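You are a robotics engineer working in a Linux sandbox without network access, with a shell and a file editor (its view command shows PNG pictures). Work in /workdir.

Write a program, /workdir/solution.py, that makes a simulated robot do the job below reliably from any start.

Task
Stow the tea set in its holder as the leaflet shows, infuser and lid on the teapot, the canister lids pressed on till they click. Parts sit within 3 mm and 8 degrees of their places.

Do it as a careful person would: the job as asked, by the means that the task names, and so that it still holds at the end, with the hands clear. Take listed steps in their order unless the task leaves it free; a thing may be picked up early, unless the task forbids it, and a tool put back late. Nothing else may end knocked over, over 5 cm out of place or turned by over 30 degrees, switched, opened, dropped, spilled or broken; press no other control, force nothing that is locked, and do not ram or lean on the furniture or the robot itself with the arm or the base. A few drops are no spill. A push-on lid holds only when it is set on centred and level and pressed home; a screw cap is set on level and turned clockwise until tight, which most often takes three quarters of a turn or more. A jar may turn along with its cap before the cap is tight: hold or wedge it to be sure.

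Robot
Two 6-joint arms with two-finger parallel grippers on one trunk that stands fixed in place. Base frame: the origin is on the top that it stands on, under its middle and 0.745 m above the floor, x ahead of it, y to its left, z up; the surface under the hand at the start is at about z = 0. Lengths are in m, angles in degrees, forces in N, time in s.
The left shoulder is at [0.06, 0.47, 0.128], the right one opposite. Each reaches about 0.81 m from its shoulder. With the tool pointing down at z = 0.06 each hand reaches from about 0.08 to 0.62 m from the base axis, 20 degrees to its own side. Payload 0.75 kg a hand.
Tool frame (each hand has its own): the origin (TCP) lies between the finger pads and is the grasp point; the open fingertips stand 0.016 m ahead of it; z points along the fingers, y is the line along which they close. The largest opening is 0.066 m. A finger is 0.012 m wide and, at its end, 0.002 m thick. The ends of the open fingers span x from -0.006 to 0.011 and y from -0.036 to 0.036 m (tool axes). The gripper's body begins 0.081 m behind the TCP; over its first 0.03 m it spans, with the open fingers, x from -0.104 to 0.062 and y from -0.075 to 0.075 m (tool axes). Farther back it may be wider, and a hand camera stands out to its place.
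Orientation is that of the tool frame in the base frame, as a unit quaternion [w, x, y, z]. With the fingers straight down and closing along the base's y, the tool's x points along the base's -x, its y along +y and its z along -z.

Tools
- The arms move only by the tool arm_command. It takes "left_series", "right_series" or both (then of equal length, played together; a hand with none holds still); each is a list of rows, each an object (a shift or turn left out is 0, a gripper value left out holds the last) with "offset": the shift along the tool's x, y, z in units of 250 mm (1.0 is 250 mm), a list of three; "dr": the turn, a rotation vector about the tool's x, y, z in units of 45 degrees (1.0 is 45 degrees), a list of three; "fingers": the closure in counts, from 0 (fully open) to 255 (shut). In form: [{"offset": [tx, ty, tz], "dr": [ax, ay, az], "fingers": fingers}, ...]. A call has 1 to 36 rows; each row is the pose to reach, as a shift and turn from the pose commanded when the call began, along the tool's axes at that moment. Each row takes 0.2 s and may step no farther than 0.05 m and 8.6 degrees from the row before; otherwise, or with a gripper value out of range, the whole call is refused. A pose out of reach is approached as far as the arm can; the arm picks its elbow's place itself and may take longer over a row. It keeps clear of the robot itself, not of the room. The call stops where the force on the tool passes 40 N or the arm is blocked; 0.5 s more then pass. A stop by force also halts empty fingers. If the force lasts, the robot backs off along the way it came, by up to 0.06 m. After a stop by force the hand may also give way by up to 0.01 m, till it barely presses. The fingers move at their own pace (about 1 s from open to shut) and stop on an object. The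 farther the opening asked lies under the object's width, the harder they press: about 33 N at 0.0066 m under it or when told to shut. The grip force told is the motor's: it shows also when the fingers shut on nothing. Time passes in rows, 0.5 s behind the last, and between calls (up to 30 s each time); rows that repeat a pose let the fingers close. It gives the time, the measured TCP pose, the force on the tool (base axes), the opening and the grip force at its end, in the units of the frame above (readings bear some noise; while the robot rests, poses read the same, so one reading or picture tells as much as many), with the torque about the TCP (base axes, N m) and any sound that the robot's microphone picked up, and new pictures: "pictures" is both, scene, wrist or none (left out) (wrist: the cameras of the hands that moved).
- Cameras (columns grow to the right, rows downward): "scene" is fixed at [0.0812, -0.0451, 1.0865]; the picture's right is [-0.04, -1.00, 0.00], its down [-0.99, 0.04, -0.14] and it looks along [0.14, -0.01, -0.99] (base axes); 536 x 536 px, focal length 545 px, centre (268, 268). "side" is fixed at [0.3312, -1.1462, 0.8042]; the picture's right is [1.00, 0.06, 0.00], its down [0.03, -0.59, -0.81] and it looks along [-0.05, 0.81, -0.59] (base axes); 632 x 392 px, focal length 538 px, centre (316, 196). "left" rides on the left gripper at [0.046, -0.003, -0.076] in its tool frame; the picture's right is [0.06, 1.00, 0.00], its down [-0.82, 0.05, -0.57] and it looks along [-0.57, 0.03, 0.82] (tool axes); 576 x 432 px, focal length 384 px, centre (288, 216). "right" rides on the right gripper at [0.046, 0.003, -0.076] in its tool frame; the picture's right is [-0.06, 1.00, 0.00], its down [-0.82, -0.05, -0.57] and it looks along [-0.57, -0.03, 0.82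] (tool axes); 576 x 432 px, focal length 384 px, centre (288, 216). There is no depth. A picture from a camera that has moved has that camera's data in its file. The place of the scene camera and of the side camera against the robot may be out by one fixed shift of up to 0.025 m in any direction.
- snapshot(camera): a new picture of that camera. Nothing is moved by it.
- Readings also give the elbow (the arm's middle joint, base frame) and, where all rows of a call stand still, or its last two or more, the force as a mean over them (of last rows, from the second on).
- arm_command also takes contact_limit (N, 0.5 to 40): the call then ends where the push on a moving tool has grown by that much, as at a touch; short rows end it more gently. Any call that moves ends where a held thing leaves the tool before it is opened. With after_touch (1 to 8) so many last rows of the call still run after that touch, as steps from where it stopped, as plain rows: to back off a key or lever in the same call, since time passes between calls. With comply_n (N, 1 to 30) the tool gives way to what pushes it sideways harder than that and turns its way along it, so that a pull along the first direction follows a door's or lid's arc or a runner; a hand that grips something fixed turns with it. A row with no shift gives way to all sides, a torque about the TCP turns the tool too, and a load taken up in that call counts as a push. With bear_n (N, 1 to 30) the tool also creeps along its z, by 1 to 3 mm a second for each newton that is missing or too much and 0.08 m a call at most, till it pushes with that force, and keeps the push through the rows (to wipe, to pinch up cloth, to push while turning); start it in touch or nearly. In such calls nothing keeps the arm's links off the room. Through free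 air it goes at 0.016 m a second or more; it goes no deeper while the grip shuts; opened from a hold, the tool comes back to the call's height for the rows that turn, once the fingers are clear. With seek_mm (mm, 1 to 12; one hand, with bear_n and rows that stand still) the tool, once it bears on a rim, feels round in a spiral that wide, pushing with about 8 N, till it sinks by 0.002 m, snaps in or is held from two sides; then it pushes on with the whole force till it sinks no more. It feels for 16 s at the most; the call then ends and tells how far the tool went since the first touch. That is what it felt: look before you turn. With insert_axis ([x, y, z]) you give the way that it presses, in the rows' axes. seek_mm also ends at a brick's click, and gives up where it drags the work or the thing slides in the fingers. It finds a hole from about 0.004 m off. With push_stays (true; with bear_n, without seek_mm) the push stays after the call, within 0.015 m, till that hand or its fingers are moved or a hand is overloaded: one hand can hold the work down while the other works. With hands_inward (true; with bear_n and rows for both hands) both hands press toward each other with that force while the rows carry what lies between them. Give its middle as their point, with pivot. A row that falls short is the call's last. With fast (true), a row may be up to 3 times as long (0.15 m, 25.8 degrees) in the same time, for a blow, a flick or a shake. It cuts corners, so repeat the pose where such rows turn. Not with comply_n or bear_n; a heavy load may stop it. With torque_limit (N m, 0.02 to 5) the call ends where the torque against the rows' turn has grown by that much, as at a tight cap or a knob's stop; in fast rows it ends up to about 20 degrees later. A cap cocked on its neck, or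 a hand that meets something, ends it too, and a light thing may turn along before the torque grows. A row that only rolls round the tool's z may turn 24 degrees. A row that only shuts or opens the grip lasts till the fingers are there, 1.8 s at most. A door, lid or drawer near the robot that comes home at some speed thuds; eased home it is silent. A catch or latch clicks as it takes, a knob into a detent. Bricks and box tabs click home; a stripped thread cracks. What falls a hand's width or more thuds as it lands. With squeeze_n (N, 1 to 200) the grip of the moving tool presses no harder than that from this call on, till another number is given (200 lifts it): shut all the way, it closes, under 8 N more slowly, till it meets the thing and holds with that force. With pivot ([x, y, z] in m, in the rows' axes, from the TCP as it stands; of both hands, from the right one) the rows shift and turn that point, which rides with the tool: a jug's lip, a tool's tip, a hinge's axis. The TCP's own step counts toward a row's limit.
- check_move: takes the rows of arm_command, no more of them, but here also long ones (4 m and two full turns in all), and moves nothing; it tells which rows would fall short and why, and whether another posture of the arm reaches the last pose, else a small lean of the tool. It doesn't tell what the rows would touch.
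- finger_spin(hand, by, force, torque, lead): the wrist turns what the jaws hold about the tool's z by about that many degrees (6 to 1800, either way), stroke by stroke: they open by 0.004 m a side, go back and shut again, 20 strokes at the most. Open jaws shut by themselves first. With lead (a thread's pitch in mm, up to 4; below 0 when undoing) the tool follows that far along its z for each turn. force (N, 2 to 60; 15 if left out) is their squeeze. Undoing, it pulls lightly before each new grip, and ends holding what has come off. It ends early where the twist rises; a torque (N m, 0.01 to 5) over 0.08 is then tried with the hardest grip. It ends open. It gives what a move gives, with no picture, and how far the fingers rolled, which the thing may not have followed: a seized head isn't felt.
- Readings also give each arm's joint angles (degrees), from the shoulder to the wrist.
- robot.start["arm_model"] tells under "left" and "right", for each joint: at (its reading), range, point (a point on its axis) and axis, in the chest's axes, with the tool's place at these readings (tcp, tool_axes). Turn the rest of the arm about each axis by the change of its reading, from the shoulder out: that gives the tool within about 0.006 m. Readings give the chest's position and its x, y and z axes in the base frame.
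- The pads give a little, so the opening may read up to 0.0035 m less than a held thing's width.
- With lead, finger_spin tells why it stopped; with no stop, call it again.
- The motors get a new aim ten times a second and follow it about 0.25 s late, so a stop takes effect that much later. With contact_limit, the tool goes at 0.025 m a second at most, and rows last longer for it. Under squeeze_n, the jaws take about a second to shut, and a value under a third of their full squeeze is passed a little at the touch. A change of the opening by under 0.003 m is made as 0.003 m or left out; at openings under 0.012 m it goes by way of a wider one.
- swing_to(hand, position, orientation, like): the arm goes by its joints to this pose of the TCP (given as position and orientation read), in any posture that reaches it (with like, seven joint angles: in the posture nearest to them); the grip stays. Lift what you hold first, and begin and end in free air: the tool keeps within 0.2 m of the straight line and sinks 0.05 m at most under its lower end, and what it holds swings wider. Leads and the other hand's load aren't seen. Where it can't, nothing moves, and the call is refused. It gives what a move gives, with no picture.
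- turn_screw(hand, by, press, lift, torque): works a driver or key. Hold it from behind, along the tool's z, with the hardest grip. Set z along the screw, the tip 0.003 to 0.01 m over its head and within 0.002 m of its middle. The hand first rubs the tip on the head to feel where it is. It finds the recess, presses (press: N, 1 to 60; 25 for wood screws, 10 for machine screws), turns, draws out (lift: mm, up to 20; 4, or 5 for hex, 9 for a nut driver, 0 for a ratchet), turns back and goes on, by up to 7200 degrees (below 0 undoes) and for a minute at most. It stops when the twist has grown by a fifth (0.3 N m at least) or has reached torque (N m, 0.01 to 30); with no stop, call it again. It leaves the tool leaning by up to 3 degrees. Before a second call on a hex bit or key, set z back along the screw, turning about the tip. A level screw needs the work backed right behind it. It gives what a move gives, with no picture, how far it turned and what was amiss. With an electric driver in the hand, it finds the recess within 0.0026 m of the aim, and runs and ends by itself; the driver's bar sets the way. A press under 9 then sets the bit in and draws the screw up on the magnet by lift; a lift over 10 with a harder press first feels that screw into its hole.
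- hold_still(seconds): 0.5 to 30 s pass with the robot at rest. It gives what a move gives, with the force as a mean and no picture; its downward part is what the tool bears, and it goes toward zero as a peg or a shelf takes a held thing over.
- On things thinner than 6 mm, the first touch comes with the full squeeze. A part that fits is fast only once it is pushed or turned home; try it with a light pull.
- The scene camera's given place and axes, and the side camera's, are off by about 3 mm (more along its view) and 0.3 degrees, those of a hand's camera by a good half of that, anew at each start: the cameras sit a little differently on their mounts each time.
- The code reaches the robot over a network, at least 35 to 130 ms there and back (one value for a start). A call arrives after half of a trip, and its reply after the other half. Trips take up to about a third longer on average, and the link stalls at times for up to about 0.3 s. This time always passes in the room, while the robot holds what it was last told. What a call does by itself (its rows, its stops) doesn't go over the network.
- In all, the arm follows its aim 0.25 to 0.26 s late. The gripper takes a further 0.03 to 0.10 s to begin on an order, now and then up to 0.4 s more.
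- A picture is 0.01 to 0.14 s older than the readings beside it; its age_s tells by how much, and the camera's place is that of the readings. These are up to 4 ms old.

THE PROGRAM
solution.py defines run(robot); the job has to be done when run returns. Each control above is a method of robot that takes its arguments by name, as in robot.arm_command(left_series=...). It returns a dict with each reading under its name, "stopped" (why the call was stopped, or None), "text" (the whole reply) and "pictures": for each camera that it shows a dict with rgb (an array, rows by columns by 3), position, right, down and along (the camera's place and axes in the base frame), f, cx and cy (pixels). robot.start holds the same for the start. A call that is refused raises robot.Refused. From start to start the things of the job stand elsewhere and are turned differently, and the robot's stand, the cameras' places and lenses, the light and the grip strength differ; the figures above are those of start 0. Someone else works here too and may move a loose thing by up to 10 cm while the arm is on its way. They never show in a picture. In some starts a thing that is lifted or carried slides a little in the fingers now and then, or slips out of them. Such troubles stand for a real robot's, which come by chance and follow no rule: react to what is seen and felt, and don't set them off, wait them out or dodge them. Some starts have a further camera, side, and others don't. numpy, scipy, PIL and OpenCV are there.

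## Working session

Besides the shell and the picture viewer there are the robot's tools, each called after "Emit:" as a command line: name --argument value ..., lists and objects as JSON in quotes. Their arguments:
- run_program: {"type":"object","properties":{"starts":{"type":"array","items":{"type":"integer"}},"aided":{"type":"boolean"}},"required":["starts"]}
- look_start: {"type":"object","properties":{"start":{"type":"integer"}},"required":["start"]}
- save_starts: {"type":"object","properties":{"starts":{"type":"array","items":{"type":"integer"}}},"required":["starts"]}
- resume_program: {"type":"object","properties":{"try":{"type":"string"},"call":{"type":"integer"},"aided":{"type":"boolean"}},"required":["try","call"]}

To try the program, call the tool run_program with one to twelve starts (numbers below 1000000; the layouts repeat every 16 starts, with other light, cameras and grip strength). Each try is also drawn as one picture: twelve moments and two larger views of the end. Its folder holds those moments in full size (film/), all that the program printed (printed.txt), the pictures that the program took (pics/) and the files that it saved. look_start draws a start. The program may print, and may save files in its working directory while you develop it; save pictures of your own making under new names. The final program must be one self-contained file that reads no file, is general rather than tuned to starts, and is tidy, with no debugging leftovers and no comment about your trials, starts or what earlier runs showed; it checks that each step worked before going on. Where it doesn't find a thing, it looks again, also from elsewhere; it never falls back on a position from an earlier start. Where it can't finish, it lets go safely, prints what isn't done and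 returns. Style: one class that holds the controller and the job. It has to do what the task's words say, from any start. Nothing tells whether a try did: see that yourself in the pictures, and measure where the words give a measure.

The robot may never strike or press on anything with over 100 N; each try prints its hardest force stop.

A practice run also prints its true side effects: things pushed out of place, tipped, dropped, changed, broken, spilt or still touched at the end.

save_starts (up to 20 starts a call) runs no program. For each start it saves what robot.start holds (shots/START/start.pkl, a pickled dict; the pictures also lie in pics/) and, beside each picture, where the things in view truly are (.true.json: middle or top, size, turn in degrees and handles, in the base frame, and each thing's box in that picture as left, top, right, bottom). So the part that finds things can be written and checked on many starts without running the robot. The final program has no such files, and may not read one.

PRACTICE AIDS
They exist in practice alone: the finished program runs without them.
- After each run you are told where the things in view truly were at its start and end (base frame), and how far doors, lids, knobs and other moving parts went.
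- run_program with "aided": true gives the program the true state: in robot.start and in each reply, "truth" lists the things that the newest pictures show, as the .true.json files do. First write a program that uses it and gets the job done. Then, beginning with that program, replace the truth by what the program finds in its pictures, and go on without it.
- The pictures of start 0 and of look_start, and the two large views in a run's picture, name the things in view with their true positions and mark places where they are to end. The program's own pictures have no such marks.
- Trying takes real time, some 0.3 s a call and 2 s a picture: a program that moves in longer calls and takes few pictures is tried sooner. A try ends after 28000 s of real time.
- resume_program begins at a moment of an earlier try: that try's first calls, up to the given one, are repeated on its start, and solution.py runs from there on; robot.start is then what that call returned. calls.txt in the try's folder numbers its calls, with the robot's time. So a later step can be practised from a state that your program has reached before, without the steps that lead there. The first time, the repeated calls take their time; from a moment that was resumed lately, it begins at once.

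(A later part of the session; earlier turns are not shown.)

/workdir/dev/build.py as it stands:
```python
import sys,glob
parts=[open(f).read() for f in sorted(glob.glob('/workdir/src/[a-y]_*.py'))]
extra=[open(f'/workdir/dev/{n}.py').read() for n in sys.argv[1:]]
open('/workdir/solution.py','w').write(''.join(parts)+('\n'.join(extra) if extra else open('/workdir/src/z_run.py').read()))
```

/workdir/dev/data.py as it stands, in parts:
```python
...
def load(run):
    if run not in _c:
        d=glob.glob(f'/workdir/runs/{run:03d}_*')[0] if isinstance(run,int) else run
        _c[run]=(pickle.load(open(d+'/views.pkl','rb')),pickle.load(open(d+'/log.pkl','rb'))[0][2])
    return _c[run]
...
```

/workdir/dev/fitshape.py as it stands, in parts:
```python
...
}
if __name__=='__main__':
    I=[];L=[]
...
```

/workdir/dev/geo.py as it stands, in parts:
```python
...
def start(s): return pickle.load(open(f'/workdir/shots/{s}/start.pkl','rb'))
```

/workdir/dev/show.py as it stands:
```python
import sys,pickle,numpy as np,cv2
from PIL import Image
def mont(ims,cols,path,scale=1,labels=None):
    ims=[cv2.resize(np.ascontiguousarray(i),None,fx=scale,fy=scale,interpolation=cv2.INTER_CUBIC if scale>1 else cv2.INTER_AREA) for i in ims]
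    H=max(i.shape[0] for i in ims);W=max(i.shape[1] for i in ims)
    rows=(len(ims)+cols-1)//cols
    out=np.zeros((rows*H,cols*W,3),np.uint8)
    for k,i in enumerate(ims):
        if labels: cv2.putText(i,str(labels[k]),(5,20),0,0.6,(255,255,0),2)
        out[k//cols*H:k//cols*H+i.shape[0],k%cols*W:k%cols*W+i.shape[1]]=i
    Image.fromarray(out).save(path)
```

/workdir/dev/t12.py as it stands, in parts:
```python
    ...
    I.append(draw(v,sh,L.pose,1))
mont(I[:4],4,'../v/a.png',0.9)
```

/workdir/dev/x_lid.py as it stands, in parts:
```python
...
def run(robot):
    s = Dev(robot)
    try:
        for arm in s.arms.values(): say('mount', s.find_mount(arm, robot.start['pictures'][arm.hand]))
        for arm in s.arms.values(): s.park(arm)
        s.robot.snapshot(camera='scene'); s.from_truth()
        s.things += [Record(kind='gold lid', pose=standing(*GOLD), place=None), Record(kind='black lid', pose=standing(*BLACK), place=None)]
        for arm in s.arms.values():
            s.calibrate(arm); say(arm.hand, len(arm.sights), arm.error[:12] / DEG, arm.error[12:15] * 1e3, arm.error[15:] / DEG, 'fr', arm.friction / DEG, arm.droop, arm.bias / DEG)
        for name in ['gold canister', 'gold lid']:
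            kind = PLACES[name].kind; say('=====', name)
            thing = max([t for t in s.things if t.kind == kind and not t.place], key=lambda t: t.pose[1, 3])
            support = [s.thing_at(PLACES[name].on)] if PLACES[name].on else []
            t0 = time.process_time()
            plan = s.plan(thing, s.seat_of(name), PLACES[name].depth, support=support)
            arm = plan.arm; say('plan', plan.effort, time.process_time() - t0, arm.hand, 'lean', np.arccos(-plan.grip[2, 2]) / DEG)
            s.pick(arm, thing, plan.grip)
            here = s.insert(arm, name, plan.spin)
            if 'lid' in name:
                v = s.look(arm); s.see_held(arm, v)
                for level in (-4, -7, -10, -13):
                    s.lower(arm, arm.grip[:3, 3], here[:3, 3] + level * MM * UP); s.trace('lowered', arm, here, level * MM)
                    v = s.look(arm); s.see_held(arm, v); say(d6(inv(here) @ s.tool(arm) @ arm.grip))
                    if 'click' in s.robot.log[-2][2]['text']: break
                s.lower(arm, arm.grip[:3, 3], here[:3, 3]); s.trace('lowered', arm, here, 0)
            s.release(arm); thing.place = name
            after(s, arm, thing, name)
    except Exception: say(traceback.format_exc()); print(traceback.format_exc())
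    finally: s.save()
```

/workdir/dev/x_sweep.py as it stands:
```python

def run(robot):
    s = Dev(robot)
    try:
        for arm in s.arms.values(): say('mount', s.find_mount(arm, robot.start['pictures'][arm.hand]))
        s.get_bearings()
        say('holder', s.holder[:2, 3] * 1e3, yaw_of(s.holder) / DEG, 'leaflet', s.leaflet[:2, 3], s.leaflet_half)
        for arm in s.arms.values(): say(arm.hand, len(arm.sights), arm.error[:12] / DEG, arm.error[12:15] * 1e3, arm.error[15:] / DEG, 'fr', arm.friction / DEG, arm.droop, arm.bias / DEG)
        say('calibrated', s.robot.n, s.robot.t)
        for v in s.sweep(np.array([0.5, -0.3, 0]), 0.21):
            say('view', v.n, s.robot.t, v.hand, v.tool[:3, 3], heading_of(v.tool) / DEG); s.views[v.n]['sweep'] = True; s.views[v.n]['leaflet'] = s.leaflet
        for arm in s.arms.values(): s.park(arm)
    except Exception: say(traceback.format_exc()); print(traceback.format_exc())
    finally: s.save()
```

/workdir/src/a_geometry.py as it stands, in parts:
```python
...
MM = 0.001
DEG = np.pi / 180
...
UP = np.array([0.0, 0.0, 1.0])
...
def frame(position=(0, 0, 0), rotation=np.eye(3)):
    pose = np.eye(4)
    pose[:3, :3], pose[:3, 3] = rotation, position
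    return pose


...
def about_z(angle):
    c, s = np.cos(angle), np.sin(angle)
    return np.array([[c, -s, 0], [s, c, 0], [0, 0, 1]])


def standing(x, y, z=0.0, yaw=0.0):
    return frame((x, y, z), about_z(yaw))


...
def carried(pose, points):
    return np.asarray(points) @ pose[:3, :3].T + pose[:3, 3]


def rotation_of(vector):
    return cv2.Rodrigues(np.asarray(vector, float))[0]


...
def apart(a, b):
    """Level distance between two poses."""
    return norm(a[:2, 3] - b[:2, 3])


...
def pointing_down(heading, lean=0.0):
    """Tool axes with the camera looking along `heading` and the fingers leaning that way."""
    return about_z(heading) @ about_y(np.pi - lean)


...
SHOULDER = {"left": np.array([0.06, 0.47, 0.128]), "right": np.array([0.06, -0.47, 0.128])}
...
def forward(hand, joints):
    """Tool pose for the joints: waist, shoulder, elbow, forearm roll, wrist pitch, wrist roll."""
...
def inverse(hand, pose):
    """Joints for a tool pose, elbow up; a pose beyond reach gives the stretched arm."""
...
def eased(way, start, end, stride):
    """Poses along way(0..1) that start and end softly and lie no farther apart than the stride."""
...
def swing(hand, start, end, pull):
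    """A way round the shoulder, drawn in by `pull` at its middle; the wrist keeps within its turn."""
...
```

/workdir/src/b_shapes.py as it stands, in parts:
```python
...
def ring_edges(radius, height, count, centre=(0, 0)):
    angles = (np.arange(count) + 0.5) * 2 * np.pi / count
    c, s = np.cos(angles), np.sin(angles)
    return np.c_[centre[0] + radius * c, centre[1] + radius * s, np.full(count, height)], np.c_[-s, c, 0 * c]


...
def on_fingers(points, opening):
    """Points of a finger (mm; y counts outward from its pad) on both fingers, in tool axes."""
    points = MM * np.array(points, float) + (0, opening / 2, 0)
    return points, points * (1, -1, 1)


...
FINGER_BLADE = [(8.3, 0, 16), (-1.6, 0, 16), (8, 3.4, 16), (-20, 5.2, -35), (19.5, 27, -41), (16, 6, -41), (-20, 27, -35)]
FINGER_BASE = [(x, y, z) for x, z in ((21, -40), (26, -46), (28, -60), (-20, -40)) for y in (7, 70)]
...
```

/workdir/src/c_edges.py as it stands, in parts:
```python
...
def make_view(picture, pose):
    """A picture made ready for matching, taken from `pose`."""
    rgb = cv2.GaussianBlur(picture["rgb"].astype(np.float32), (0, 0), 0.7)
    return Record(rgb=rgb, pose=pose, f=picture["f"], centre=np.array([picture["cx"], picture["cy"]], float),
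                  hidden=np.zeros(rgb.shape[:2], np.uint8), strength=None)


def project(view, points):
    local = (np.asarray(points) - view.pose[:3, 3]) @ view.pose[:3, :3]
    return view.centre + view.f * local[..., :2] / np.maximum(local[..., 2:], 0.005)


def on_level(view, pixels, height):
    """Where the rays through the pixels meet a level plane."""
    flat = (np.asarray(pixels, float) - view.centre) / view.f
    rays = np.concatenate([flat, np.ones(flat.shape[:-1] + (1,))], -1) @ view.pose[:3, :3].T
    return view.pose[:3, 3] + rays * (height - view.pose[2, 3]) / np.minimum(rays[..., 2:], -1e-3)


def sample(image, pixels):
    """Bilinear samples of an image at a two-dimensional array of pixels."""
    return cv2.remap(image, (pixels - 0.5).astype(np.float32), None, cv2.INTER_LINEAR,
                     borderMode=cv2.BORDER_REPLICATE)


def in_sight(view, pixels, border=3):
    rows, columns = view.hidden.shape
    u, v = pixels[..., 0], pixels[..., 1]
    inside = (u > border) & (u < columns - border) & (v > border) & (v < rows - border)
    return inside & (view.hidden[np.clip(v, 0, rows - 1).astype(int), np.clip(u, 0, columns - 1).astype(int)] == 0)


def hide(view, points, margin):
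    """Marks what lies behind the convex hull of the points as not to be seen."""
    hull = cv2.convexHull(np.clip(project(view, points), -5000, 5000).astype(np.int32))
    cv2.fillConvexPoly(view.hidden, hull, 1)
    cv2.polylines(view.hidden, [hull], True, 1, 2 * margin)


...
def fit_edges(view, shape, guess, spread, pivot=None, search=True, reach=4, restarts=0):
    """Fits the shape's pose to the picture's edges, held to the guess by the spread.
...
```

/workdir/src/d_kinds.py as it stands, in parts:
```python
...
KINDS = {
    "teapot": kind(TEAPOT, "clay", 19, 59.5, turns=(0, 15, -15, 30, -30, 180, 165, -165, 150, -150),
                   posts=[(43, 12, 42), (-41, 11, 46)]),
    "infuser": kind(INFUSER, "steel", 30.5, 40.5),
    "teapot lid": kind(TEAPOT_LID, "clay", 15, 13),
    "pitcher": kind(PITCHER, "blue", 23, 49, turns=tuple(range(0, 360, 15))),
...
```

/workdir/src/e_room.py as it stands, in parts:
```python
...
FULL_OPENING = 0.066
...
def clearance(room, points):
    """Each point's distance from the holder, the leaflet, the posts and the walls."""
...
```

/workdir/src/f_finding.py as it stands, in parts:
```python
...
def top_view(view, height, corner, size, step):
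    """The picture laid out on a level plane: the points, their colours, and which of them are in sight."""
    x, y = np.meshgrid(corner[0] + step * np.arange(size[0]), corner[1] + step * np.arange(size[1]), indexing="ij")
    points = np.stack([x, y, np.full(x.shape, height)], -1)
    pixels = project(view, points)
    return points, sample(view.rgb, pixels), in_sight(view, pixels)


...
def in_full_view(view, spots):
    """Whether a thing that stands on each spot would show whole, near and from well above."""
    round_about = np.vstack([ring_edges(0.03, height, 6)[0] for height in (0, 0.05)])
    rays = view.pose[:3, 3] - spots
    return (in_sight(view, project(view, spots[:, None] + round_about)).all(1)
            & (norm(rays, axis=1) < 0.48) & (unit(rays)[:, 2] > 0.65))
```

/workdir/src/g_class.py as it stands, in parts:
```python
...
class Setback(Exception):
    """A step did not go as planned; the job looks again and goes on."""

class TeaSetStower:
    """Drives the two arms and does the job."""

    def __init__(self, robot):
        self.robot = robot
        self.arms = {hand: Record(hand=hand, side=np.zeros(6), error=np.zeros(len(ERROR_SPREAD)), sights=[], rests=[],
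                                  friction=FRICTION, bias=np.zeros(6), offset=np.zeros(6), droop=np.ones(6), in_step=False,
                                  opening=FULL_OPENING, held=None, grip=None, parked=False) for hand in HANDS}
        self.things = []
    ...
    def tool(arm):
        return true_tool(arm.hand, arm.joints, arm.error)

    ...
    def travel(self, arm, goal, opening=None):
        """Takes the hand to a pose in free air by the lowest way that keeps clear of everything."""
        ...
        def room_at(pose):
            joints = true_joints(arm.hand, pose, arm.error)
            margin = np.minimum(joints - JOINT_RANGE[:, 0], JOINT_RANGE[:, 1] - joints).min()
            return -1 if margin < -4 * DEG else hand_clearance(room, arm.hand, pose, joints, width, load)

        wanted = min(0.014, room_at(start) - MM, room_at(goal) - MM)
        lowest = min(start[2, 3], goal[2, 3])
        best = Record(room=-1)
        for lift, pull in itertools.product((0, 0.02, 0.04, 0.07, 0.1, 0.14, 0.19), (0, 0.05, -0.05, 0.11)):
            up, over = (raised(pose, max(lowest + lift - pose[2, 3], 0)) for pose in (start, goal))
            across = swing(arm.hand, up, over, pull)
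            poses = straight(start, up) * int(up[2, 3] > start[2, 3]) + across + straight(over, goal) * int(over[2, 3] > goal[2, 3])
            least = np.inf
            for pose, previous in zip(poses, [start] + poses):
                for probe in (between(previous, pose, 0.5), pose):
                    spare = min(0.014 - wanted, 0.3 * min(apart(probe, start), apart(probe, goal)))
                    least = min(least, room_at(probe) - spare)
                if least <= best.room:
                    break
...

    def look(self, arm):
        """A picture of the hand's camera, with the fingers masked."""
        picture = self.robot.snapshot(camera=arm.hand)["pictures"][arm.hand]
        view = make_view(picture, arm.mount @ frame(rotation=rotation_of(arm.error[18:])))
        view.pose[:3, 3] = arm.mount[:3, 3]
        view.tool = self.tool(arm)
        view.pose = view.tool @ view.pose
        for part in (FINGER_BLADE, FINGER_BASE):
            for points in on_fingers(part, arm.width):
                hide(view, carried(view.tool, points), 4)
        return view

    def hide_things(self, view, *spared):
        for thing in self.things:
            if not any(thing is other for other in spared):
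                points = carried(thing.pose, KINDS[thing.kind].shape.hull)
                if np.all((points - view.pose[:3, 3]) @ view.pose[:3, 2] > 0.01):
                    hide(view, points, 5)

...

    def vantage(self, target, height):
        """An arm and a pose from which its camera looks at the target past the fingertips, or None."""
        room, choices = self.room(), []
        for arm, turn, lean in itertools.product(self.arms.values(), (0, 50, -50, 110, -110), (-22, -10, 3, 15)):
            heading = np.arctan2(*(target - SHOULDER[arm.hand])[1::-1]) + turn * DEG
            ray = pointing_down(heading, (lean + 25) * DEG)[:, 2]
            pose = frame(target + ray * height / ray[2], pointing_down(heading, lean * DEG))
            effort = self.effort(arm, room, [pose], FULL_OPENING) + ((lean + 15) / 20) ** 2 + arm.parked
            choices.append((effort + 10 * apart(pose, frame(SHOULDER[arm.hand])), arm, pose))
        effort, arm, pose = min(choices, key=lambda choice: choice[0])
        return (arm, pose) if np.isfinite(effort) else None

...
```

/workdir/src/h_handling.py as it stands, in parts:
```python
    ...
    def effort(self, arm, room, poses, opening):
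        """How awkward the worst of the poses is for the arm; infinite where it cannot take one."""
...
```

Emit:
run_program --starts '[9,12]' --aided true

```text
start 9: the program ran to its end; ended at 141 s after 78 calls; force stops 0; side effects: none; picture: runs/017_start9/film.png
truly, at the start (base frame, m): tea set holder middle [0.325, 0.001, 0.015], turned -87.0 degrees; tasting cup middle [0.214, 0.228, 0.018], turned 15.0 degrees; aroma cup middle [0.121, 0.164, 0.025], turned 170.0 degrees; tasting cup middle [0.005, 0.235, 0.018], turned -29.0 degrees; aroma cup middle [0.334, 0.528, 0.025], turned 2.0 degrees; tasting cup middle [0.148, -0.178, 0.018], turned -21.0 degrees; aroma cup middle [0.425, -0.211, 0.025], turned -86.0 degrees; tasting cup middle [0.125, -0.077, 0.018], turned 72.0 degrees; aroma cup middle [0.397, -0.359, 0.025], turned -105.0 degrees; clay teapot middle [0.459, 0.387, 0.023], turned 9.0 degrees; tea infuser middle [0.354, 0.228, 0.019], turned -140.0 degrees; teapot lid middle [0.482, 0.27, 0.013], turned 179.0 degrees; tea pitcher middle [0.044, -0.287, 0.03], turned -29.0 degrees; black tea canister middle [0.188, -0.29, 0.03], turned 173.0 degrees; gold tea canister middle [0.43, -0.285, 0.03], turned -94.0 degrees; pair of tea tongs middle [0.1, 0.05, 0.008], turned -63.0 degrees
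truly, at the end (base frame, m): tea set holder middle [0.325, 0.001, 0.015], turned -87.0 degrees; tasting cup middle [0.214, 0.228, 0.018], turned 15.0 degrees; aroma cup middle [0.121, 0.164, 0.025], turned 170.0 degrees; tasting cup middle [0.005, 0.235, 0.018], turned -29.0 degrees; aroma cup middle [0.334, 0.528, 0.025], turned 2.0 degrees; tasting cup middle [0.148, -0.178, 0.018], turned -21.0 degrees; aroma cup middle [0.425, -0.211, 0.025], turned -86.0 degrees; tasting cup middle [0.125, -0.077, 0.018], turned 72.0 degrees; aroma cup middle [0.397, -0.359, 0.025], turned -105.0 degrees; clay teapot middle [0.459, 0.387, 0.023], turned 9.0 degrees; tea infuser middle [0.354, 0.228, 0.019], turned -140.0 degrees; teapot lid middle [0.482, 0.27, 0.013], turned 179.0 degrees; tea pitcher middle [0.044, -0.287, 0.03], turned -29.0 degrees; black tea canister middle [0.188, -0.29, 0.03], turned 173.0 degrees; gold tea canister middle [0.43, -0.285, 0.03], turned -94.0 degrees; pair of tea tongs middle [0.1, 0.05, 0.008], turned -63.0 degrees
Traceback (most recent call last):
  File "solution.py", line 1188, in run
    for v in s.sweep(np.array([0.5, -0.3, 0]), 0.21):
             ~~~~~~~^^^^^^^^^^^^^^^^^^^^^^^^^^^^^^^^
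  File "solution.py", line 964, in sweep
    self.travel(*choice, FULL_OPENING)
    ~~~~~~~~~~~^^^^^^^^^^^^^^^^^^^^^^^
  File "solution.py", line 832, in travel
    raise Setback(f"the {arm.hand} arm finds no clear way")
<run_path>.Setback: the left arm finds no clear way

start 12: the program ran to its end; ended at 132 s after 78 calls; force stops 0; side effects: none; picture: runs/017_start12/film.png
truly, at the start (base frame, m): tea set holder middle [0.348, 0.113, 0.015], turned -89.0 degrees; tasting cup middle [0.134, 0.582, 0.018], turned 14.0 degrees; aroma cup middle [0.228, 0.373, 0.025], turned -137.0 degrees; tasting cup middle [0.21, 0.529, 0.018], turned -179.0 degrees; aroma cup middle [0.09, 0.147, 0.025], turned -72.0 degrees; tasting cup middle [0.444, -0.144, 0.018], turned 0.0 degrees; aroma cup middle [0.189, -0.047, 0.025], turned 24.0 degrees; tasting cup middle [0.226, -0.122, 0.018], turned 120.0 degrees; aroma cup middle [0.101, -0.018, 0.025], turned 164.0 degrees; clay teapot middle [0.48, 0.522, 0.023], turned 45.0 degrees; tea infuser middle [0.412, 0.381, 0.019], turned 110.0 degrees; teapot lid middle [0.107, 0.229, 0.013], turned 7.0 degrees; tea pitcher middle [0.067, -0.122, 0.03], turned -163.0 degrees; black tea canister middle [0.103, -0.21, 0.03], turned -144.0 degrees; gold tea canister middle [0.254, -0.238, 0.03], turned -168.0 degrees; pair of tea tongs middle [0.186, 0.141, 0.008], turned -84.0 degrees
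truly, at the end (base frame, m): tea set holder middle [0.348, 0.113, 0.015], turned -89.0 degrees; tasting cup middle [0.134, 0.582, 0.018], turned 14.0 degrees; aroma cup middle [0.228, 0.373, 0.025], turned -137.0 degrees; tasting cup middle [0.21, 0.529, 0.018], turned -179.0 degrees; aroma cup middle [0.09, 0.147, 0.025], turned -72.0 degrees; tasting cup middle [0.444, -0.144, 0.018], turned 0.0 degrees; aroma cup middle [0.189, -0.047, 0.025], turned 24.0 degrees; tasting cup middle [0.226, -0.122, 0.018], turned 120.0 degrees; aroma cup middle [0.101, -0.018, 0.025], turned 164.0 degrees; clay teapot middle [0.48, 0.522, 0.023], turned 45.0 degrees; tea infuser middle [0.412, 0.381, 0.019], turned 110.0 degrees; teapot lid middle [0.107, 0.229, 0.013], turned 7.0 degrees; tea pitcher middle [0.067, -0.122, 0.03], turned -163.0 degrees; black tea canister middle [0.103, -0.21, 0.03], turned -144.0 degrees; gold tea canister middle [0.254, -0.238, 0.03], turned -168.0 degrees; pair of tea tongs middle [0.186, 0.141, 0.008], turned -84.0 degrees
Traceback (most recent call last):
  File "solution.py", line 1188, in run
    for v in s.sweep(np.array([0.5, -0.3, 0]), 0.21):
             ~~~~~~~^^^^^^^^^^^^^^^^^^^^^^^^^^^^^^^^
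  File "solution.py", line 964, in sweep
    self.travel(*choice, FULL_OPENING)
    ~~~~~~~~~~~^^^^^^^^^^^^^^^^^^^^^^^
  File "solution.py", line 832, in travel
    raise Setback(f"the {arm.hand} arm finds no clear way")
<run_path>.Setback: the left arm finds no clear way
```

```bash
cd /workdir; cat runs/017_start9/dbg.txt | head -40; head -30 runs/017_start12/dbg.txt
```

```text
mount True
mount True
holder [325.65   2.35] 3.299938663121144 leaflet [0.53 0.01] 0.21
left 7 [ 0.83 -0.29  0.14 -2.88  0.3  -1.12  0.1  -0.04 -0.29 -0.1  -0.2   0.  ] [ 1.8   3.12 -2.42] [-0.2  -0.02  0.18  0.07 -0.07 -0.08] fr [0.27 0.57 0.52 0.18 0.11 0.35] [1.   0.91 0.97 1.   0.61 1.  ] [ 0.02 -0.03 -0.    0.02  0.02 -0.04]
right 7 [-0.65 -0.48 -0.09  3.79 -1.5   2.14 -0.1  -0.24 -0.26  0.17 -0.07 -0.  ] [-1.8  -3.12 -1.07] [ 0.38  0.62 -0.14 -0.04  0.08  0.14] fr [0.3  0.6  0.38 0.3  0.11 0.35] [1.   0.88 1.16 1.   0.61 1.  ] [ 0.   -0.03  0.03  0.04 -0.06 -0.07]
calibrated 35 71.0
view 37 73.4 right [ 0.43 -0.33  0.21] 21.196654627741722
view 39 75.5 right [ 0.34 -0.29  0.21] 31.874736395992894
view 41 77.8 right [ 0.32 -0.4   0.21] 15.300736729779915
view 43 79.9 right [ 0.23 -0.36  0.21] 33.629319481710446
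view 45 82.3 right [ 0.17 -0.3   0.21] 56.55358398123271
view 47 84.6 right [ 0.12 -0.42  0.21] 38.419195033837624
view 49 87.5 right [ 0.08 -0.33  0.21] 83.44970281576428
view 51 89.8 right [ 0.01 -0.31  0.21] 108.13065714024896
view 53 92.0 right [ 0.01 -0.41  0.21] 126.00956280747448
view 55 97.5 right [ 0.17 -0.5   0.21] -14.048937049529606
view 57 99.6 right [ 0.19 -0.46  0.21] 5.7910225506987025
view 59 102.9 right [ 0.13 -0.56  0.21] -50.98631844615952
view 61 106.3 right [ 0.03 -0.54  0.21] -111.8246028851091
view 63 111.3 right [ 0.45 -0.56  0.21] -12.786626513390203
view 65 113.2 right [ 0.47 -0.49  0.21] -3.4871548243356387
view 67 117.3 right [ 0.4  -0.07  0.21] 49.603665328591255
view 69 120.5 right [ 0.14 -0.04  0.21] 79.64968816397753
view 72 129.2 left [0.06 0.18 0.21] -89.7243251092335
view 74 131.5 left [0.03 0.21 0.21] -95.9180708848759
view 76 134.1 left [0.14 0.3  0.21] -64.92699890574121
view 78 141.1 left [0.19 0.41 0.21] -138.7629407414992
Traceback (most recent call last):
  File "solution.py", line 1188, in run
    for v in s.sweep(np.array([0.5, -0.3, 0]), 0.21):
             ~~~~~~~^^^^^^^^^^^^^^^^^^^^^^^^^^^^^^^^
  File "solution.py", line 964, in sweep
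    self.travel(*choice, FULL_OPENING)
    ~~~~~~~~~~~^^^^^^^^^^^^^^^^^^^^^^^
  File "solution.py", line 832, in travel
    raise Setback(f"the {arm.hand} arm finds no clear way")
<run_path>.Setback: the left arm finds no clear way

mount True
mount True
holder [346.44 117.23] 1.375053610147461 leaflet [0.52 0.03] 0.21
left 7 [-1.62 -0.01  0.6   6.16  0.41  4.03  0.01  0.04 -0.14 -0.09  0.04  0.03] [ 2.36 -1.69  0.02] [ 0.23 -0.21 -0.35  0.11  0.05  0.1 ] fr [0.23 0.49 0.56 0.32 0.13 0.45] [1.   0.87 1.   1.   1.11 1.  ] [ 0.01 -0.02 -0.   -0.05  0.03  0.09]
right 7 [-0.66  0.55 -0.38  3.06  0.22  0.29 -0.18 -0.2  -0.11  0.04  0.03 -0.01] [-2.36  1.69 -0.39] [ 0.24 -0.24 -0.14  0.03  0.09  0.1 ] fr [0.28 0.66 0.43 0.16 0.13 0.37] [1.   1.01 1.   1.   0.97 1.  ] [-0.02 -0.04  0.    0.04 -0.05 -0.  ]
calibrated 35 67.0
view 37 69.4 right [ 0.43 -0.32  0.21] 21.97041837832032
view 39 71.6 right [ 0.41 -0.41  0.21] 10.34037421938404
view 41 74.0 right [ 0.31 -0.34  0.21] 28.115092866830377
view 43 76.3 right [ 0.27 -0.44  0.21] 7.002476416553077
view 45 78.5 right [ 0.2  -0.41  0.21] 22.938245121124247
view 47 81.1 right [ 0.18 -0.31  0.21] 53.31039406221406
view 49 83.5 right [ 0.11 -0.39  0.21] 58.46947069519677
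view 51 86.3 right [ 0.05 -0.3   0.21] 93.64332998008344
view 53 88.4 right [ 0.02 -0.37  0.21] 109.91161962515523
view 55 94.0 right [ 0.17 -0.52  0.21] -26.258444618202283
view 57 96.5 right [ 0.19 -0.48  0.21] -2.957046249359089
view 59 100.0 right [ 0.08 -0.55  0.21] -72.86891456505704
view 61 102.8 right [ 0.03 -0.55  0.21] -110.78040726213288
view 63 107.8 right [ 0.47 -0.57  0.21] -13.476827544001136
view 65 110.0 right [ 0.52 -0.51  0.21] -4.153188370515839
view 67 114.0 right [ 0.34 -0.16  0.21] 47.725243551472666
view 69 116.1 right [ 0.31 -0.11  0.21] 55.8678006127814
view 71 118.7 right [ 0.15 -0.07  0.21] 77.87457230301244
view 74 127.3 left [0.07 0.14 0.21] -87.38837239372882
view 76 129.5 left [0.04 0.23 0.21] -94.33641725308274
view 78 131.9 left [0.13 0.29 0.21] -69.54681798516134
Traceback (most recent call last):
  File "solution.py", line 1188, in run
    for v in s.sweep(np.array([0.5, -0.3, 0]), 0.21):
```

```bash
cd /workdir; python - <<'E'
p='src/a_geometry.py'; s=open(p).read()
s=s.rstrip('\n')+'''


def by_joints(hand, start, end):
    """A way on which all joints turn evenly."""
    first, last = inverse(hand, start), inverse(hand, end)
    return eased(lambda share: forward(hand, first + share * (last - first)), start, end, 0.035)
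'''
open(p,'w').write(s)
p='src/g_class.py'; s=open(p).read()
s=s.replace("(0, 0.05, -0.05, 0.11)):","(0, 0.05, -0.05, 0.11, None)):")
s=s.replace("across = swing(arm.hand, up, over, pull)","across = by_joints(arm.hand, up, over) if pull is None else swing(arm.hand, up, over, pull)")
i=s.index('    def look(self'); j=s.index('    def hide_things')
s=s[:i]+'''    def look(self, arm):
        return self.view_of(arm, self.robot.snapshot(camera=arm.hand)["pictures"][arm.hand], self.tool(arm), arm.width)

    @staticmethod
    def view_of(arm, picture, tool, opening):
        """A picture of the hand's camera, with the fingers masked."""
        view = make_view(picture, tool @ arm.mount @ frame(rotation=rotation_of(arm.error[18:])))
        view.tool = tool
        for part in (FINGER_BLADE, FINGER_BASE):
            for points in on_fingers(part, opening):
                hide(view, carried(tool, points), 4)
        return view

'''+s[j:]
i=s.index('    def vantage(self')
s=s[:i]+'''    def lookouts(self, cells, height):
        """The poses at this height that the arms can take with ease, and the cells that show from each."""
        room, found = self.room(), []
        for arm in self.arms.values():
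            view = self.view_of(arm, self.robot.start["pictures"][arm.hand], np.eye(4), FULL_OPENING)
            mount = view.pose
            for bearing, reach, turn, lean in itertools.product(
                    DEG * np.arange(-120, 121, 15), (0.15, 0.24, 0.33, 0.42, 0.5), DEG * np.array([0, 60, -60]), (-22, -8)):
                pose = frame(SHOULDER[arm.hand] + about_z(bearing) @ (reach, 0, height - SHOULDER[arm.hand][2]),
                             pointing_down(bearing + turn, lean * DEG))
                if pose[0, 3] > -0.05 and abs(pose[1, 3]) < 0.6 and self.effort(arm, room, [pose], FULL_OPENING) < 2:
                    view.pose = pose @ mount
                    found.append(Record(arm=arm, pose=pose, shown=in_full_view(view, cells)))
        return found

    def sweep(self, height, focus=None):
        """Gives pictures from above till they cover the table, first round the focus if there is one."""
        cells = np.array([(x, y, 0) for x in np.arange(-0.03, 0.61, 0.02) for y in np.arange(-0.64, 0.65, 0.02)])
        cells = cells[clearance(self.room(*self.things), cells + 0.045 * UP) > 0.01]
        worth = np.ones(len(cells)) if focus is None else np.exp(-norm(cells - focus * (1, 1, 0), axis=1) / 0.06)
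        lookouts = self.lookouts(cells, height)

        def gain(lookout):
            arm = lookout.arm
            way = norm(inverse(arm.hand, lookout.pose) - arm.joints)
            return worth[lookout.shown].sum() / (1.5 + way + 2 * arm.parked)

        while lookouts := [lookout for lookout in lookouts if np.count_nonzero(worth[lookout.shown]) > 2]:
            best = max(lookouts, key=gain)
            lookouts = [lookout for lookout in lookouts if lookout is not best]
            try:
                self.travel(best.arm, best.pose, FULL_OPENING)
            except NoWay:
                continue
            view = self.look(best.arm)
            yield view
            worth[in_full_view(view, cells)] = 0
'''
s=s.replace('''raise Setback(f"the {arm.hand} arm finds no clear way")''','''raise NoWay(f"the {arm.hand} arm finds no clear way")''')
s=s.replace('''class TeaSetStower:''','''class NoWay(Setback):
    """A move was not begun, as no clear way was found."""


class TeaSetStower:''')
open(p,'w').write(s)
E
sed -i 's/s.sweep(np.array(\[0.5, -0.3, 0\]), 0.21)/s.sweep(0.23)/' dev/x_sweep.py; python dev/build.py devcls x_sweep
```

```text
(no output)
```

Emit:
run_program --starts '[9,12]' --aided true

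```text
start 9: the program ran to its end; ended at 201 s after 106 calls; force stops 0; side effects: none; picture: runs/018_start9/film.png
truly, at the start (base frame, m): tea set holder middle [0.325, 0.001, 0.015], turned -87.0 degrees; tasting cup middle [0.214, 0.228, 0.018], turned 15.0 degrees; aroma cup middle [0.121, 0.164, 0.025], turned 170.0 degrees; tasting cup middle [0.005, 0.235, 0.018], turned -29.0 degrees; aroma cup middle [0.334, 0.528, 0.025], turned 2.0 degrees; tasting cup middle [0.148, -0.178, 0.018], turned -21.0 degrees; aroma cup middle [0.425, -0.211, 0.025], turned -86.0 degrees; tasting cup middle [0.125, -0.077, 0.018], turned 72.0 degrees; aroma cup middle [0.397, -0.359, 0.025], turned -105.0 degrees; clay teapot middle [0.459, 0.387, 0.023], turned 9.0 degrees; tea infuser middle [0.354, 0.228, 0.019], turned -140.0 degrees; teapot lid middle [0.482, 0.27, 0.013], turned 179.0 degrees; tea pitcher middle [0.044, -0.287, 0.03], turned -29.0 degrees; black tea canister middle [0.188, -0.29, 0.03], turned 173.0 degrees; gold tea canister middle [0.43, -0.285, 0.03], turned -94.0 degrees; pair of tea tongs middle [0.1, 0.05, 0.008], turned -63.0 degrees
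truly, at the end (base frame, m): tea set holder middle [0.325, 0.001, 0.015], turned -87.0 degrees; tasting cup middle [0.214, 0.228, 0.018], turned 15.0 degrees; aroma cup middle [0.121, 0.164, 0.025], turned 170.0 degrees; tasting cup middle [0.005, 0.235, 0.018], turned -29.0 degrees; aroma cup middle [0.334, 0.528, 0.025], turned 2.0 degrees; tasting cup middle [0.148, -0.178, 0.018], turned -21.0 degrees; aroma cup middle [0.425, -0.211, 0.025], turned -86.0 degrees; tasting cup middle [0.125, -0.077, 0.018], turned 72.0 degrees; aroma cup middle [0.397, -0.359, 0.025], turned -105.0 degrees; clay teapot middle [0.459, 0.387, 0.023], turned 9.0 degrees; tea infuser middle [0.354, 0.228, 0.019], turned -140.0 degrees; teapot lid middle [0.482, 0.27, 0.013], turned 179.0 degrees; tea pitcher middle [0.044, -0.287, 0.03], turned -29.0 degrees; black tea canister middle [0.188, -0.29, 0.03], turned 173.0 degrees; gold tea canister middle [0.43, -0.285, 0.03], turned -94.0 degrees; pair of tea tongs middle [0.1, 0.05, 0.008], turned -63.0 degrees

start 12: the program ran to its end; ended at 184 s after 100 calls; force stops 0; side effects: none; picture: runs/018_start12/film.png
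truly, at the start (base frame, m): tea set holder middle [0.348, 0.113, 0.015], turned -89.0 degrees; tasting cup middle [0.134, 0.582, 0.018], turned 14.0 degrees; aroma cup middle [0.228, 0.373, 0.025], turned -137.0 degrees; tasting cup middle [0.21, 0.529, 0.018], turned -179.0 degrees; aroma cup middle [0.09, 0.147, 0.025], turned -72.0 degrees; tasting cup middle [0.444, -0.144, 0.018], turned 0.0 degrees; aroma cup middle [0.189, -0.047, 0.025], turned 24.0 degrees; tasting cup middle [0.226, -0.122, 0.018], turned 120.0 degrees; aroma cup middle [0.101, -0.018, 0.025], turned 164.0 degrees; clay teapot middle [0.48, 0.522, 0.023], turned 45.0 degrees; tea infuser middle [0.412, 0.381, 0.019], turned 110.0 degrees; teapot lid middle [0.107, 0.229, 0.013], turned 7.0 degrees; tea pitcher middle [0.067, -0.122, 0.03], turned -163.0 degrees; black tea canister middle [0.103, -0.21, 0.03], turned -144.0 degrees; gold tea canister middle [0.254, -0.238, 0.03], turned -168.0 degrees; pair of tea tongs middle [0.186, 0.141, 0.008], turned -84.0 degrees
truly, at the end (base frame, m): tea set holder middle [0.348, 0.113, 0.015], turned -89.0 degrees; tasting cup middle [0.134, 0.582, 0.018], turned 14.0 degrees; aroma cup middle [0.228, 0.373, 0.025], turned -137.0 degrees; tasting cup middle [0.21, 0.529, 0.018], turned -179.0 degrees; aroma cup middle [0.09, 0.147, 0.025], turned -72.0 degrees; tasting cup middle [0.444, -0.144, 0.018], turned 0.0 degrees; aroma cup middle [0.189, -0.047, 0.025], turned 24.0 degrees; tasting cup middle [0.226, -0.122, 0.018], turned 120.0 degrees; aroma cup middle [0.101, -0.018, 0.025], turned 164.0 degrees; clay teapot middle [0.48, 0.522, 0.023], turned 45.0 degrees; tea infuser middle [0.412, 0.381, 0.019], turned 110.0 degrees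; teapot lid middle [0.107, 0.229, 0.013], turned 7.0 degrees; tea pitcher middle [0.067, -0.122, 0.03], turned -163.0 degrees; black tea canister middle [0.103, -0.21, 0.03], turned -144.0 degrees; gold tea canister middle [0.254, -0.238, 0.03], turned -168.0 degrees; pair of tea tongs middle [0.186, 0.141, 0.008], turned -84.0 degrees
```

```bash
cd /workdir; tail -n +6 runs/018_start9/dbg.txt | head -50; tail -n 5 runs/018_start12/dbg.txt
```

```text
calibrated 35 70.7
view 37 73.7 right [ 0.27 -0.35  0.23] 29.799998359896627
view 39 76.2 right [ 0.22 -0.18  0.23] 60.108896460896986
view 41 78.5 right [ 0.17 -0.06  0.23] 75.251144342287
view 43 82.8 right [ 0.21 -0.47  0.23] -0.6386567203806436
view 45 87.7 right [ 0.17 -0.37  0.23] 105.00833085647251
view 48 94.5 left [0.29 0.41 0.23] -15.207445449138467
view 50 96.6 left [0.27 0.35 0.23] -30.377768995002757
view 52 99.2 left [0.21 0.47 0.23] 0.003219427992822182
view 54 103.5 left [0.06 0.23 0.23] -90.01157260592866
view 57 110.5 right [ 0.19 -0.55  0.23] -30.48709578998593
view 59 112.8 right [ 0.29 -0.53  0.23] -14.709208003934068
view 61 116.7 right [ 0.36 -0.17  0.23] 45.3703862539545
view 63 120.6 right [ 0.02 -0.33  0.23] 105.33880853927282
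view 65 123.5 right [ 0.2  -0.43  0.23] 75.44714942007572
view 68 129.9 left [0.19 0.4  0.23] 30.12818340637542
view 70 132.6 left [0.18 0.26 0.23] 0.01608093829759499
view 72 135.5 left [-0.    0.24  0.23] -45.2121627815536
view 74 137.7 left [-0.02  0.15  0.23] -44.88881763431439
view 77 144.4 right [ 0.38 -0.38  0.23] 14.862225451971181
view 79 148.3 right [ 0.14 -0.6   0.23] -59.76622074559335
view 81 150.9 right [-0.02 -0.6   0.23] -59.739047779484714
view 84 157.4 left [0.39 0.47 0.23] -0.13863024167322874
view 86 160.1 left [0.21 0.47 0.23] 0.29302907350670054
view 88 163.7 left [0.06 0.23 0.23] -29.823877906723585
view 90 165.8 left [0.12 0.24 0.23] -14.949378699202061
view 92 168.1 left [0.22 0.19 0.23] -0.012508896707512722
view 95 174.1 right [ 0.21 -0.47  0.23] -0.657141740479397
view 97 176.2 right [ 0.3  -0.47  0.23] -0.31188456516239366
view 99 181.3 right [ 0.18 -0.26  0.23] 120.19303389393923
view 102 189.6 left [0.21 0.51 0.23] -45.004512822453606
view 104 194.2 left [0.06 0.23 0.23] -150.30835870250942
view 88 158.5 left [0.15 0.15 0.23] -14.765285563143346
view 90 160.6 left [0.22 0.19 0.23] 0.11336145213470843
view 92 163.0 left [0.12 0.24 0.23] -14.890753190277218
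view 94 168.6 left [0.06 0.23 0.23] -149.8749280071964
view 97 177.8 right [ 0.1  -0.33  0.23] 14.863488029720568
```

```bash
cd /workdir/dev; cat > det.py <<'E'
from data import *
import time,sys,os
NAMES = {'clay teapot': 'teapot', 'tea infuser': 'infuser', 'tea pitcher': 'pitcher', 'black tea canister': 'black canister', 'gold tea canister': 'gold canister', 'pair of tea tongs': 'tongs'}
def truths(run):
    V,st=load(run); T={}
    for d in V.values():
        for t in d['truth'] or []: T[(t['name'],tuple(np.round(t['centre'],2)))]=t
    H=[t for t in T.values() if 'holder' in t['name']][0]
    last=V[max(V)]['holder']; M=last@inv(standing(*H['centre'][:2],0,(H['yaw']+90)*DEG))
    return [(NAMES.get(t['name'],t['name']),M@standing(*t['centre'][:2],0,t['yaw']*DEG)) for t in T.values() if 'holder' not in t['name']]
def sweeps(run):
    V,st=load(run)
    for n,d in V.items():
        if d.get('sweep'):
            v=view(run,n); v.n=n; yield v
E
cat > t13.py <<'E'
from det import *
rows={}
for run in ('../runs/018_start9','../runs/018_start12'):
    T=truths(run); got={}
    for v in sweeps(run):
        for k,P in T:
            if in_full_view(v,P[None,:3,3])[0] and len(rows.setdefault((k,run),[]))<6:
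                f=fit_edges(v,KINDS[k].shape,P,(3,3,1,.3,.3,2*bool(KINDS[k].turns)),reach=3)
                c=project(v,carried(f.pose,[0,0,KINDS[k].shape.height/2])).astype(int); raw=cv2.copyMakeBorder(v.d['rgb'],60,60,60,60,0)
                im=raw[c[1]+10:c[1]+110,c[0]+10:c[0]+110].copy(); im=cv2.resize(im,None,fx=1.5,fy=1.5,interpolation=cv2.INTER_CUBIC); cv2.putText(im,'%.2f %.0f'%(f.support,apart(f.pose,P)*1e3),(2,12),0,.45,(255,255,0),1); rows[k,run].append(im)
I=[]
for k in KINDS:
    if 'lid' in k and 'tea' not in k: continue
    for run in ('../runs/018_start9','../runs/018_start12'): r=rows.get((k,run),[]); I+=r+[np.zeros((150,150,3),np.uint8)]*(6-len(r))
mont(I,12,'../v/a.png')
E
python t13.py
```

```text
(no output)
```

View /workdir/v/a.png

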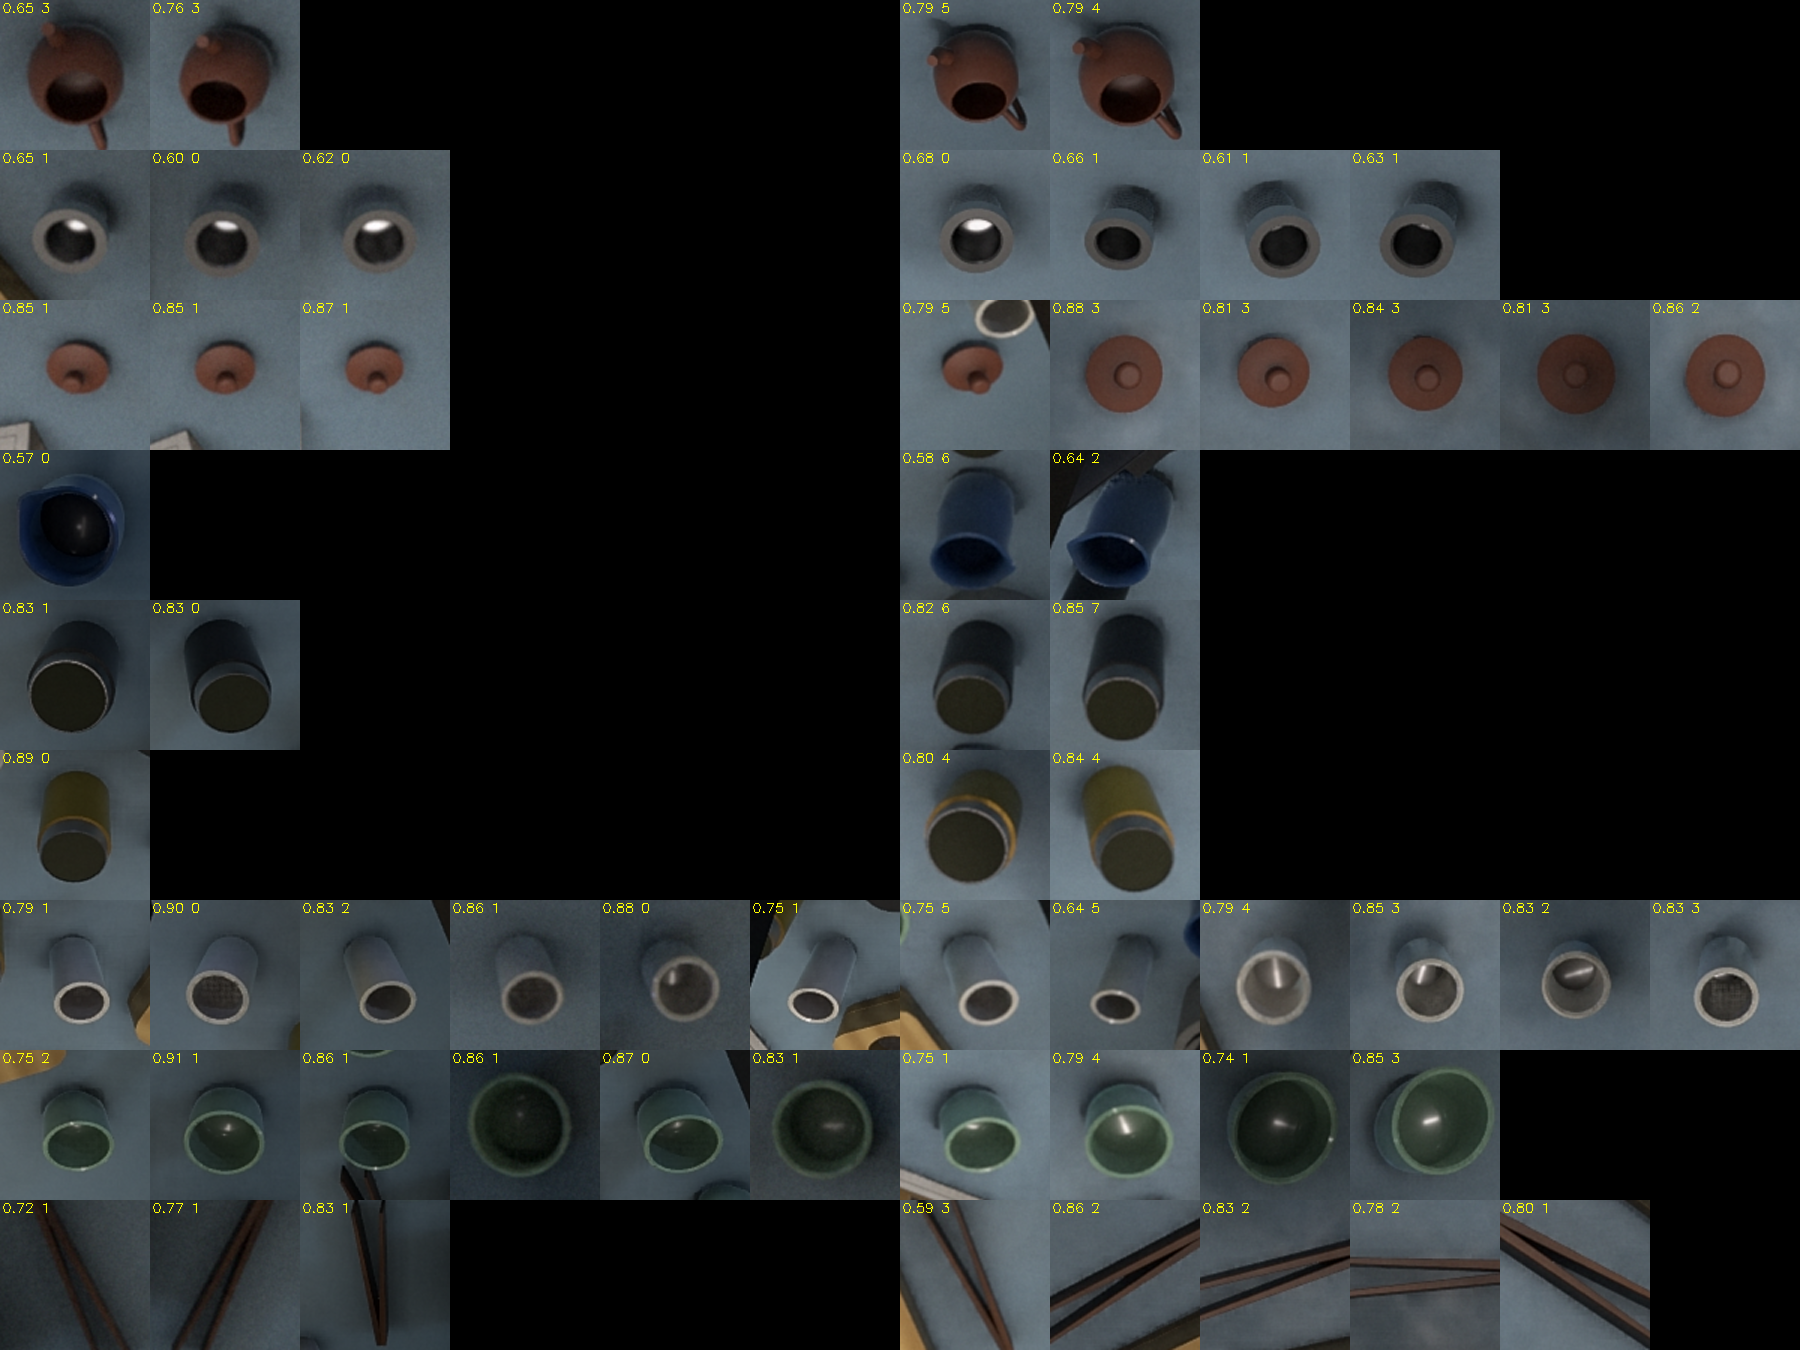

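```bash
cd /workdir/dev; cat > t14.py <<'E'
from det import *
RING={'teapot':(17.76,45.3),'infuser':(14.3,38),'teapot lid':(20.65,7.3),'pitcher':(23.35,60),'black canister':(17.85,60),'black lid':(22,16.3),'aroma cup':(13.35,50),'tasting cup':(24.35,36)}
PAINT={'teapot':(23,41),'infuser':(17.5,38),'teapot lid':(15,10),'pitcher':(21,58),'black canister':(20.2,50),'gold canister':(20.2,50),'aroma cup':(14.9,50),'tasting cup':(22.8,36)}
def tones(v,pts):
    px=project(v,pts); ok=in_sight(v,px); return np.log(sample(v.rgb,px[None][:,ok])[0]+6) if ok.any() else np.zeros((0,3))
def rings(v):
    c=on_level(v,v.centre-(0,60),0.03)[:2]
    pts,col,seen=top_view(v,0.03,c-0.3,(600,600),MM)
    L=np.log(col+20); dx,dy=(cv2.Sobel(L,cv2.CV_32F,*o)*0.375 for o in ((0,1),(1,0)))
    xx,xy,yy=((a*b).sum(2) for a,b in ((dx,dx),(dx,dy),(dy,dy)))
    seen=cv2.erode(seen.astype(np.uint8),None)
    F=[f*seen/(xx+yy+0.02) for f in (xx-yy,2*xy)]
    off=np.arange(-45,46); X,Y=np.meshgrid(off,off,indexing='ij'); R=np.hypot(X,Y); A=2*np.arctan2(Y,X)
    out={}; h=v.pose[2,3]
    for k,(r,z) in RING.items():
        w=np.exp(-0.5*((R-r*(h-0.03)/(h-z*MM))/0.9)**2); w/=w.sum()
        S=sum(cv2.filter2D(f,-1,np.float32(w*t(A)),borderType=cv2.BORDER_CONSTANT) for f,t in zip(F,(np.cos,np.sin)))
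        pk=np.argwhere((S==cv2.dilate(S,np.ones((15,15))))&(S>0.12))
        out[k]=[(S[i,j],on_level(v,project(v,pts[i,j]),z*MM)[:2]) for i,j in pk]
    return out
if __name__=='__main__':
  res={};cnt=[]
  for run in sys.argv[1:]:
    T=truths(run)
    for v in sweeps(run):
        t0=time.time(); C=rings(v); cnt.append([time.time()-t0]+[sum(s>th for c in C.values() for s,_ in c) for th in (.12,.2,.25,.3)])
        for k,P in T:
            if k!='tongs' and in_full_view(v,P[None,:3,3])[0]:
                kk=k.replace('gold','black'); s=max([s for s,p in C[kk] if norm(p-P[:2,3])<0.01],default=0)
                f=fit_edges(v,KINDS[k].shape,P,(3,3,1,.3,.3,2*bool(KINDS[k].turns)),reach=3)
                t=tones(v,carried(f.pose,ring_edges(*MM*np.array(PAINT[k]),40)[0]))-np.median(tones(v,carried(f.pose,ring_edges(0.06,0,60)[0])),0)
                q=np.c_[t[:,0]-t[:,1],t[:,2]-t[:,1],t[:,1]]
                res.setdefault(k,[]).append(np.r_[s,f.support,np.median(q,0),np.percentile(q[:,1],25)])
  print(np.mean(cnt,0))
  for k,r in res.items(): print(k,len(r),'\n  min',np.min(r,0),'\n  max',np.max(r,0))
E
python t14.py ../runs/018_start9 ../runs/018_start12
```

```text
[  0.25 527.87 173.25  99.03  59.2 ]
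aroma cup 21 
  min [ 0.19  0.64  0.12 -0.13  0.12 -0.14] 
  max [ 0.94  0.9   0.16 -0.09  0.67 -0.1 ]
gold canister 3 
  min [ 0.91  0.8   0.19 -0.34 -0.52 -0.54] 
  max [ 0.93  0.89  0.25 -0.31 -0.19 -0.47]
tasting cup 19 
  min [ 0.6   0.63 -0.06 -0.23  0.   -0.24] 
  max [ 0.82  0.93  0.02 -0.14  0.33 -0.17]
black canister 4 
  min [ 0.9   0.82  0.05 -0.05 -0.91 -0.35] 
  max [ 0.92  0.85  0.09 -0.02 -0.85 -0.25]
teapot 4 
  min [ 0.81  0.65  0.46 -0.2  -0.6  -0.27] 
  max [ 0.95  0.79  0.48 -0.18 -0.54 -0.23]
teapot lid 9 
  min [ 0.79  0.79  0.5  -0.27 -0.67 -0.28] 
  max [ 0.89  0.88  0.57 -0.24 -0.5  -0.24]
infuser 7 
  min [ 0.82  0.6   0.15 -0.11 -0.34 -0.11] 
  max [ 0.91  0.68  0.16 -0.09  0.11 -0.09]
pitcher 3 
  min [ 0.68  0.57 -0.26  0.26 -0.81  0.2 ] 
  max [ 0.72  0.64 -0.17  0.34 -0.76  0.28]
```

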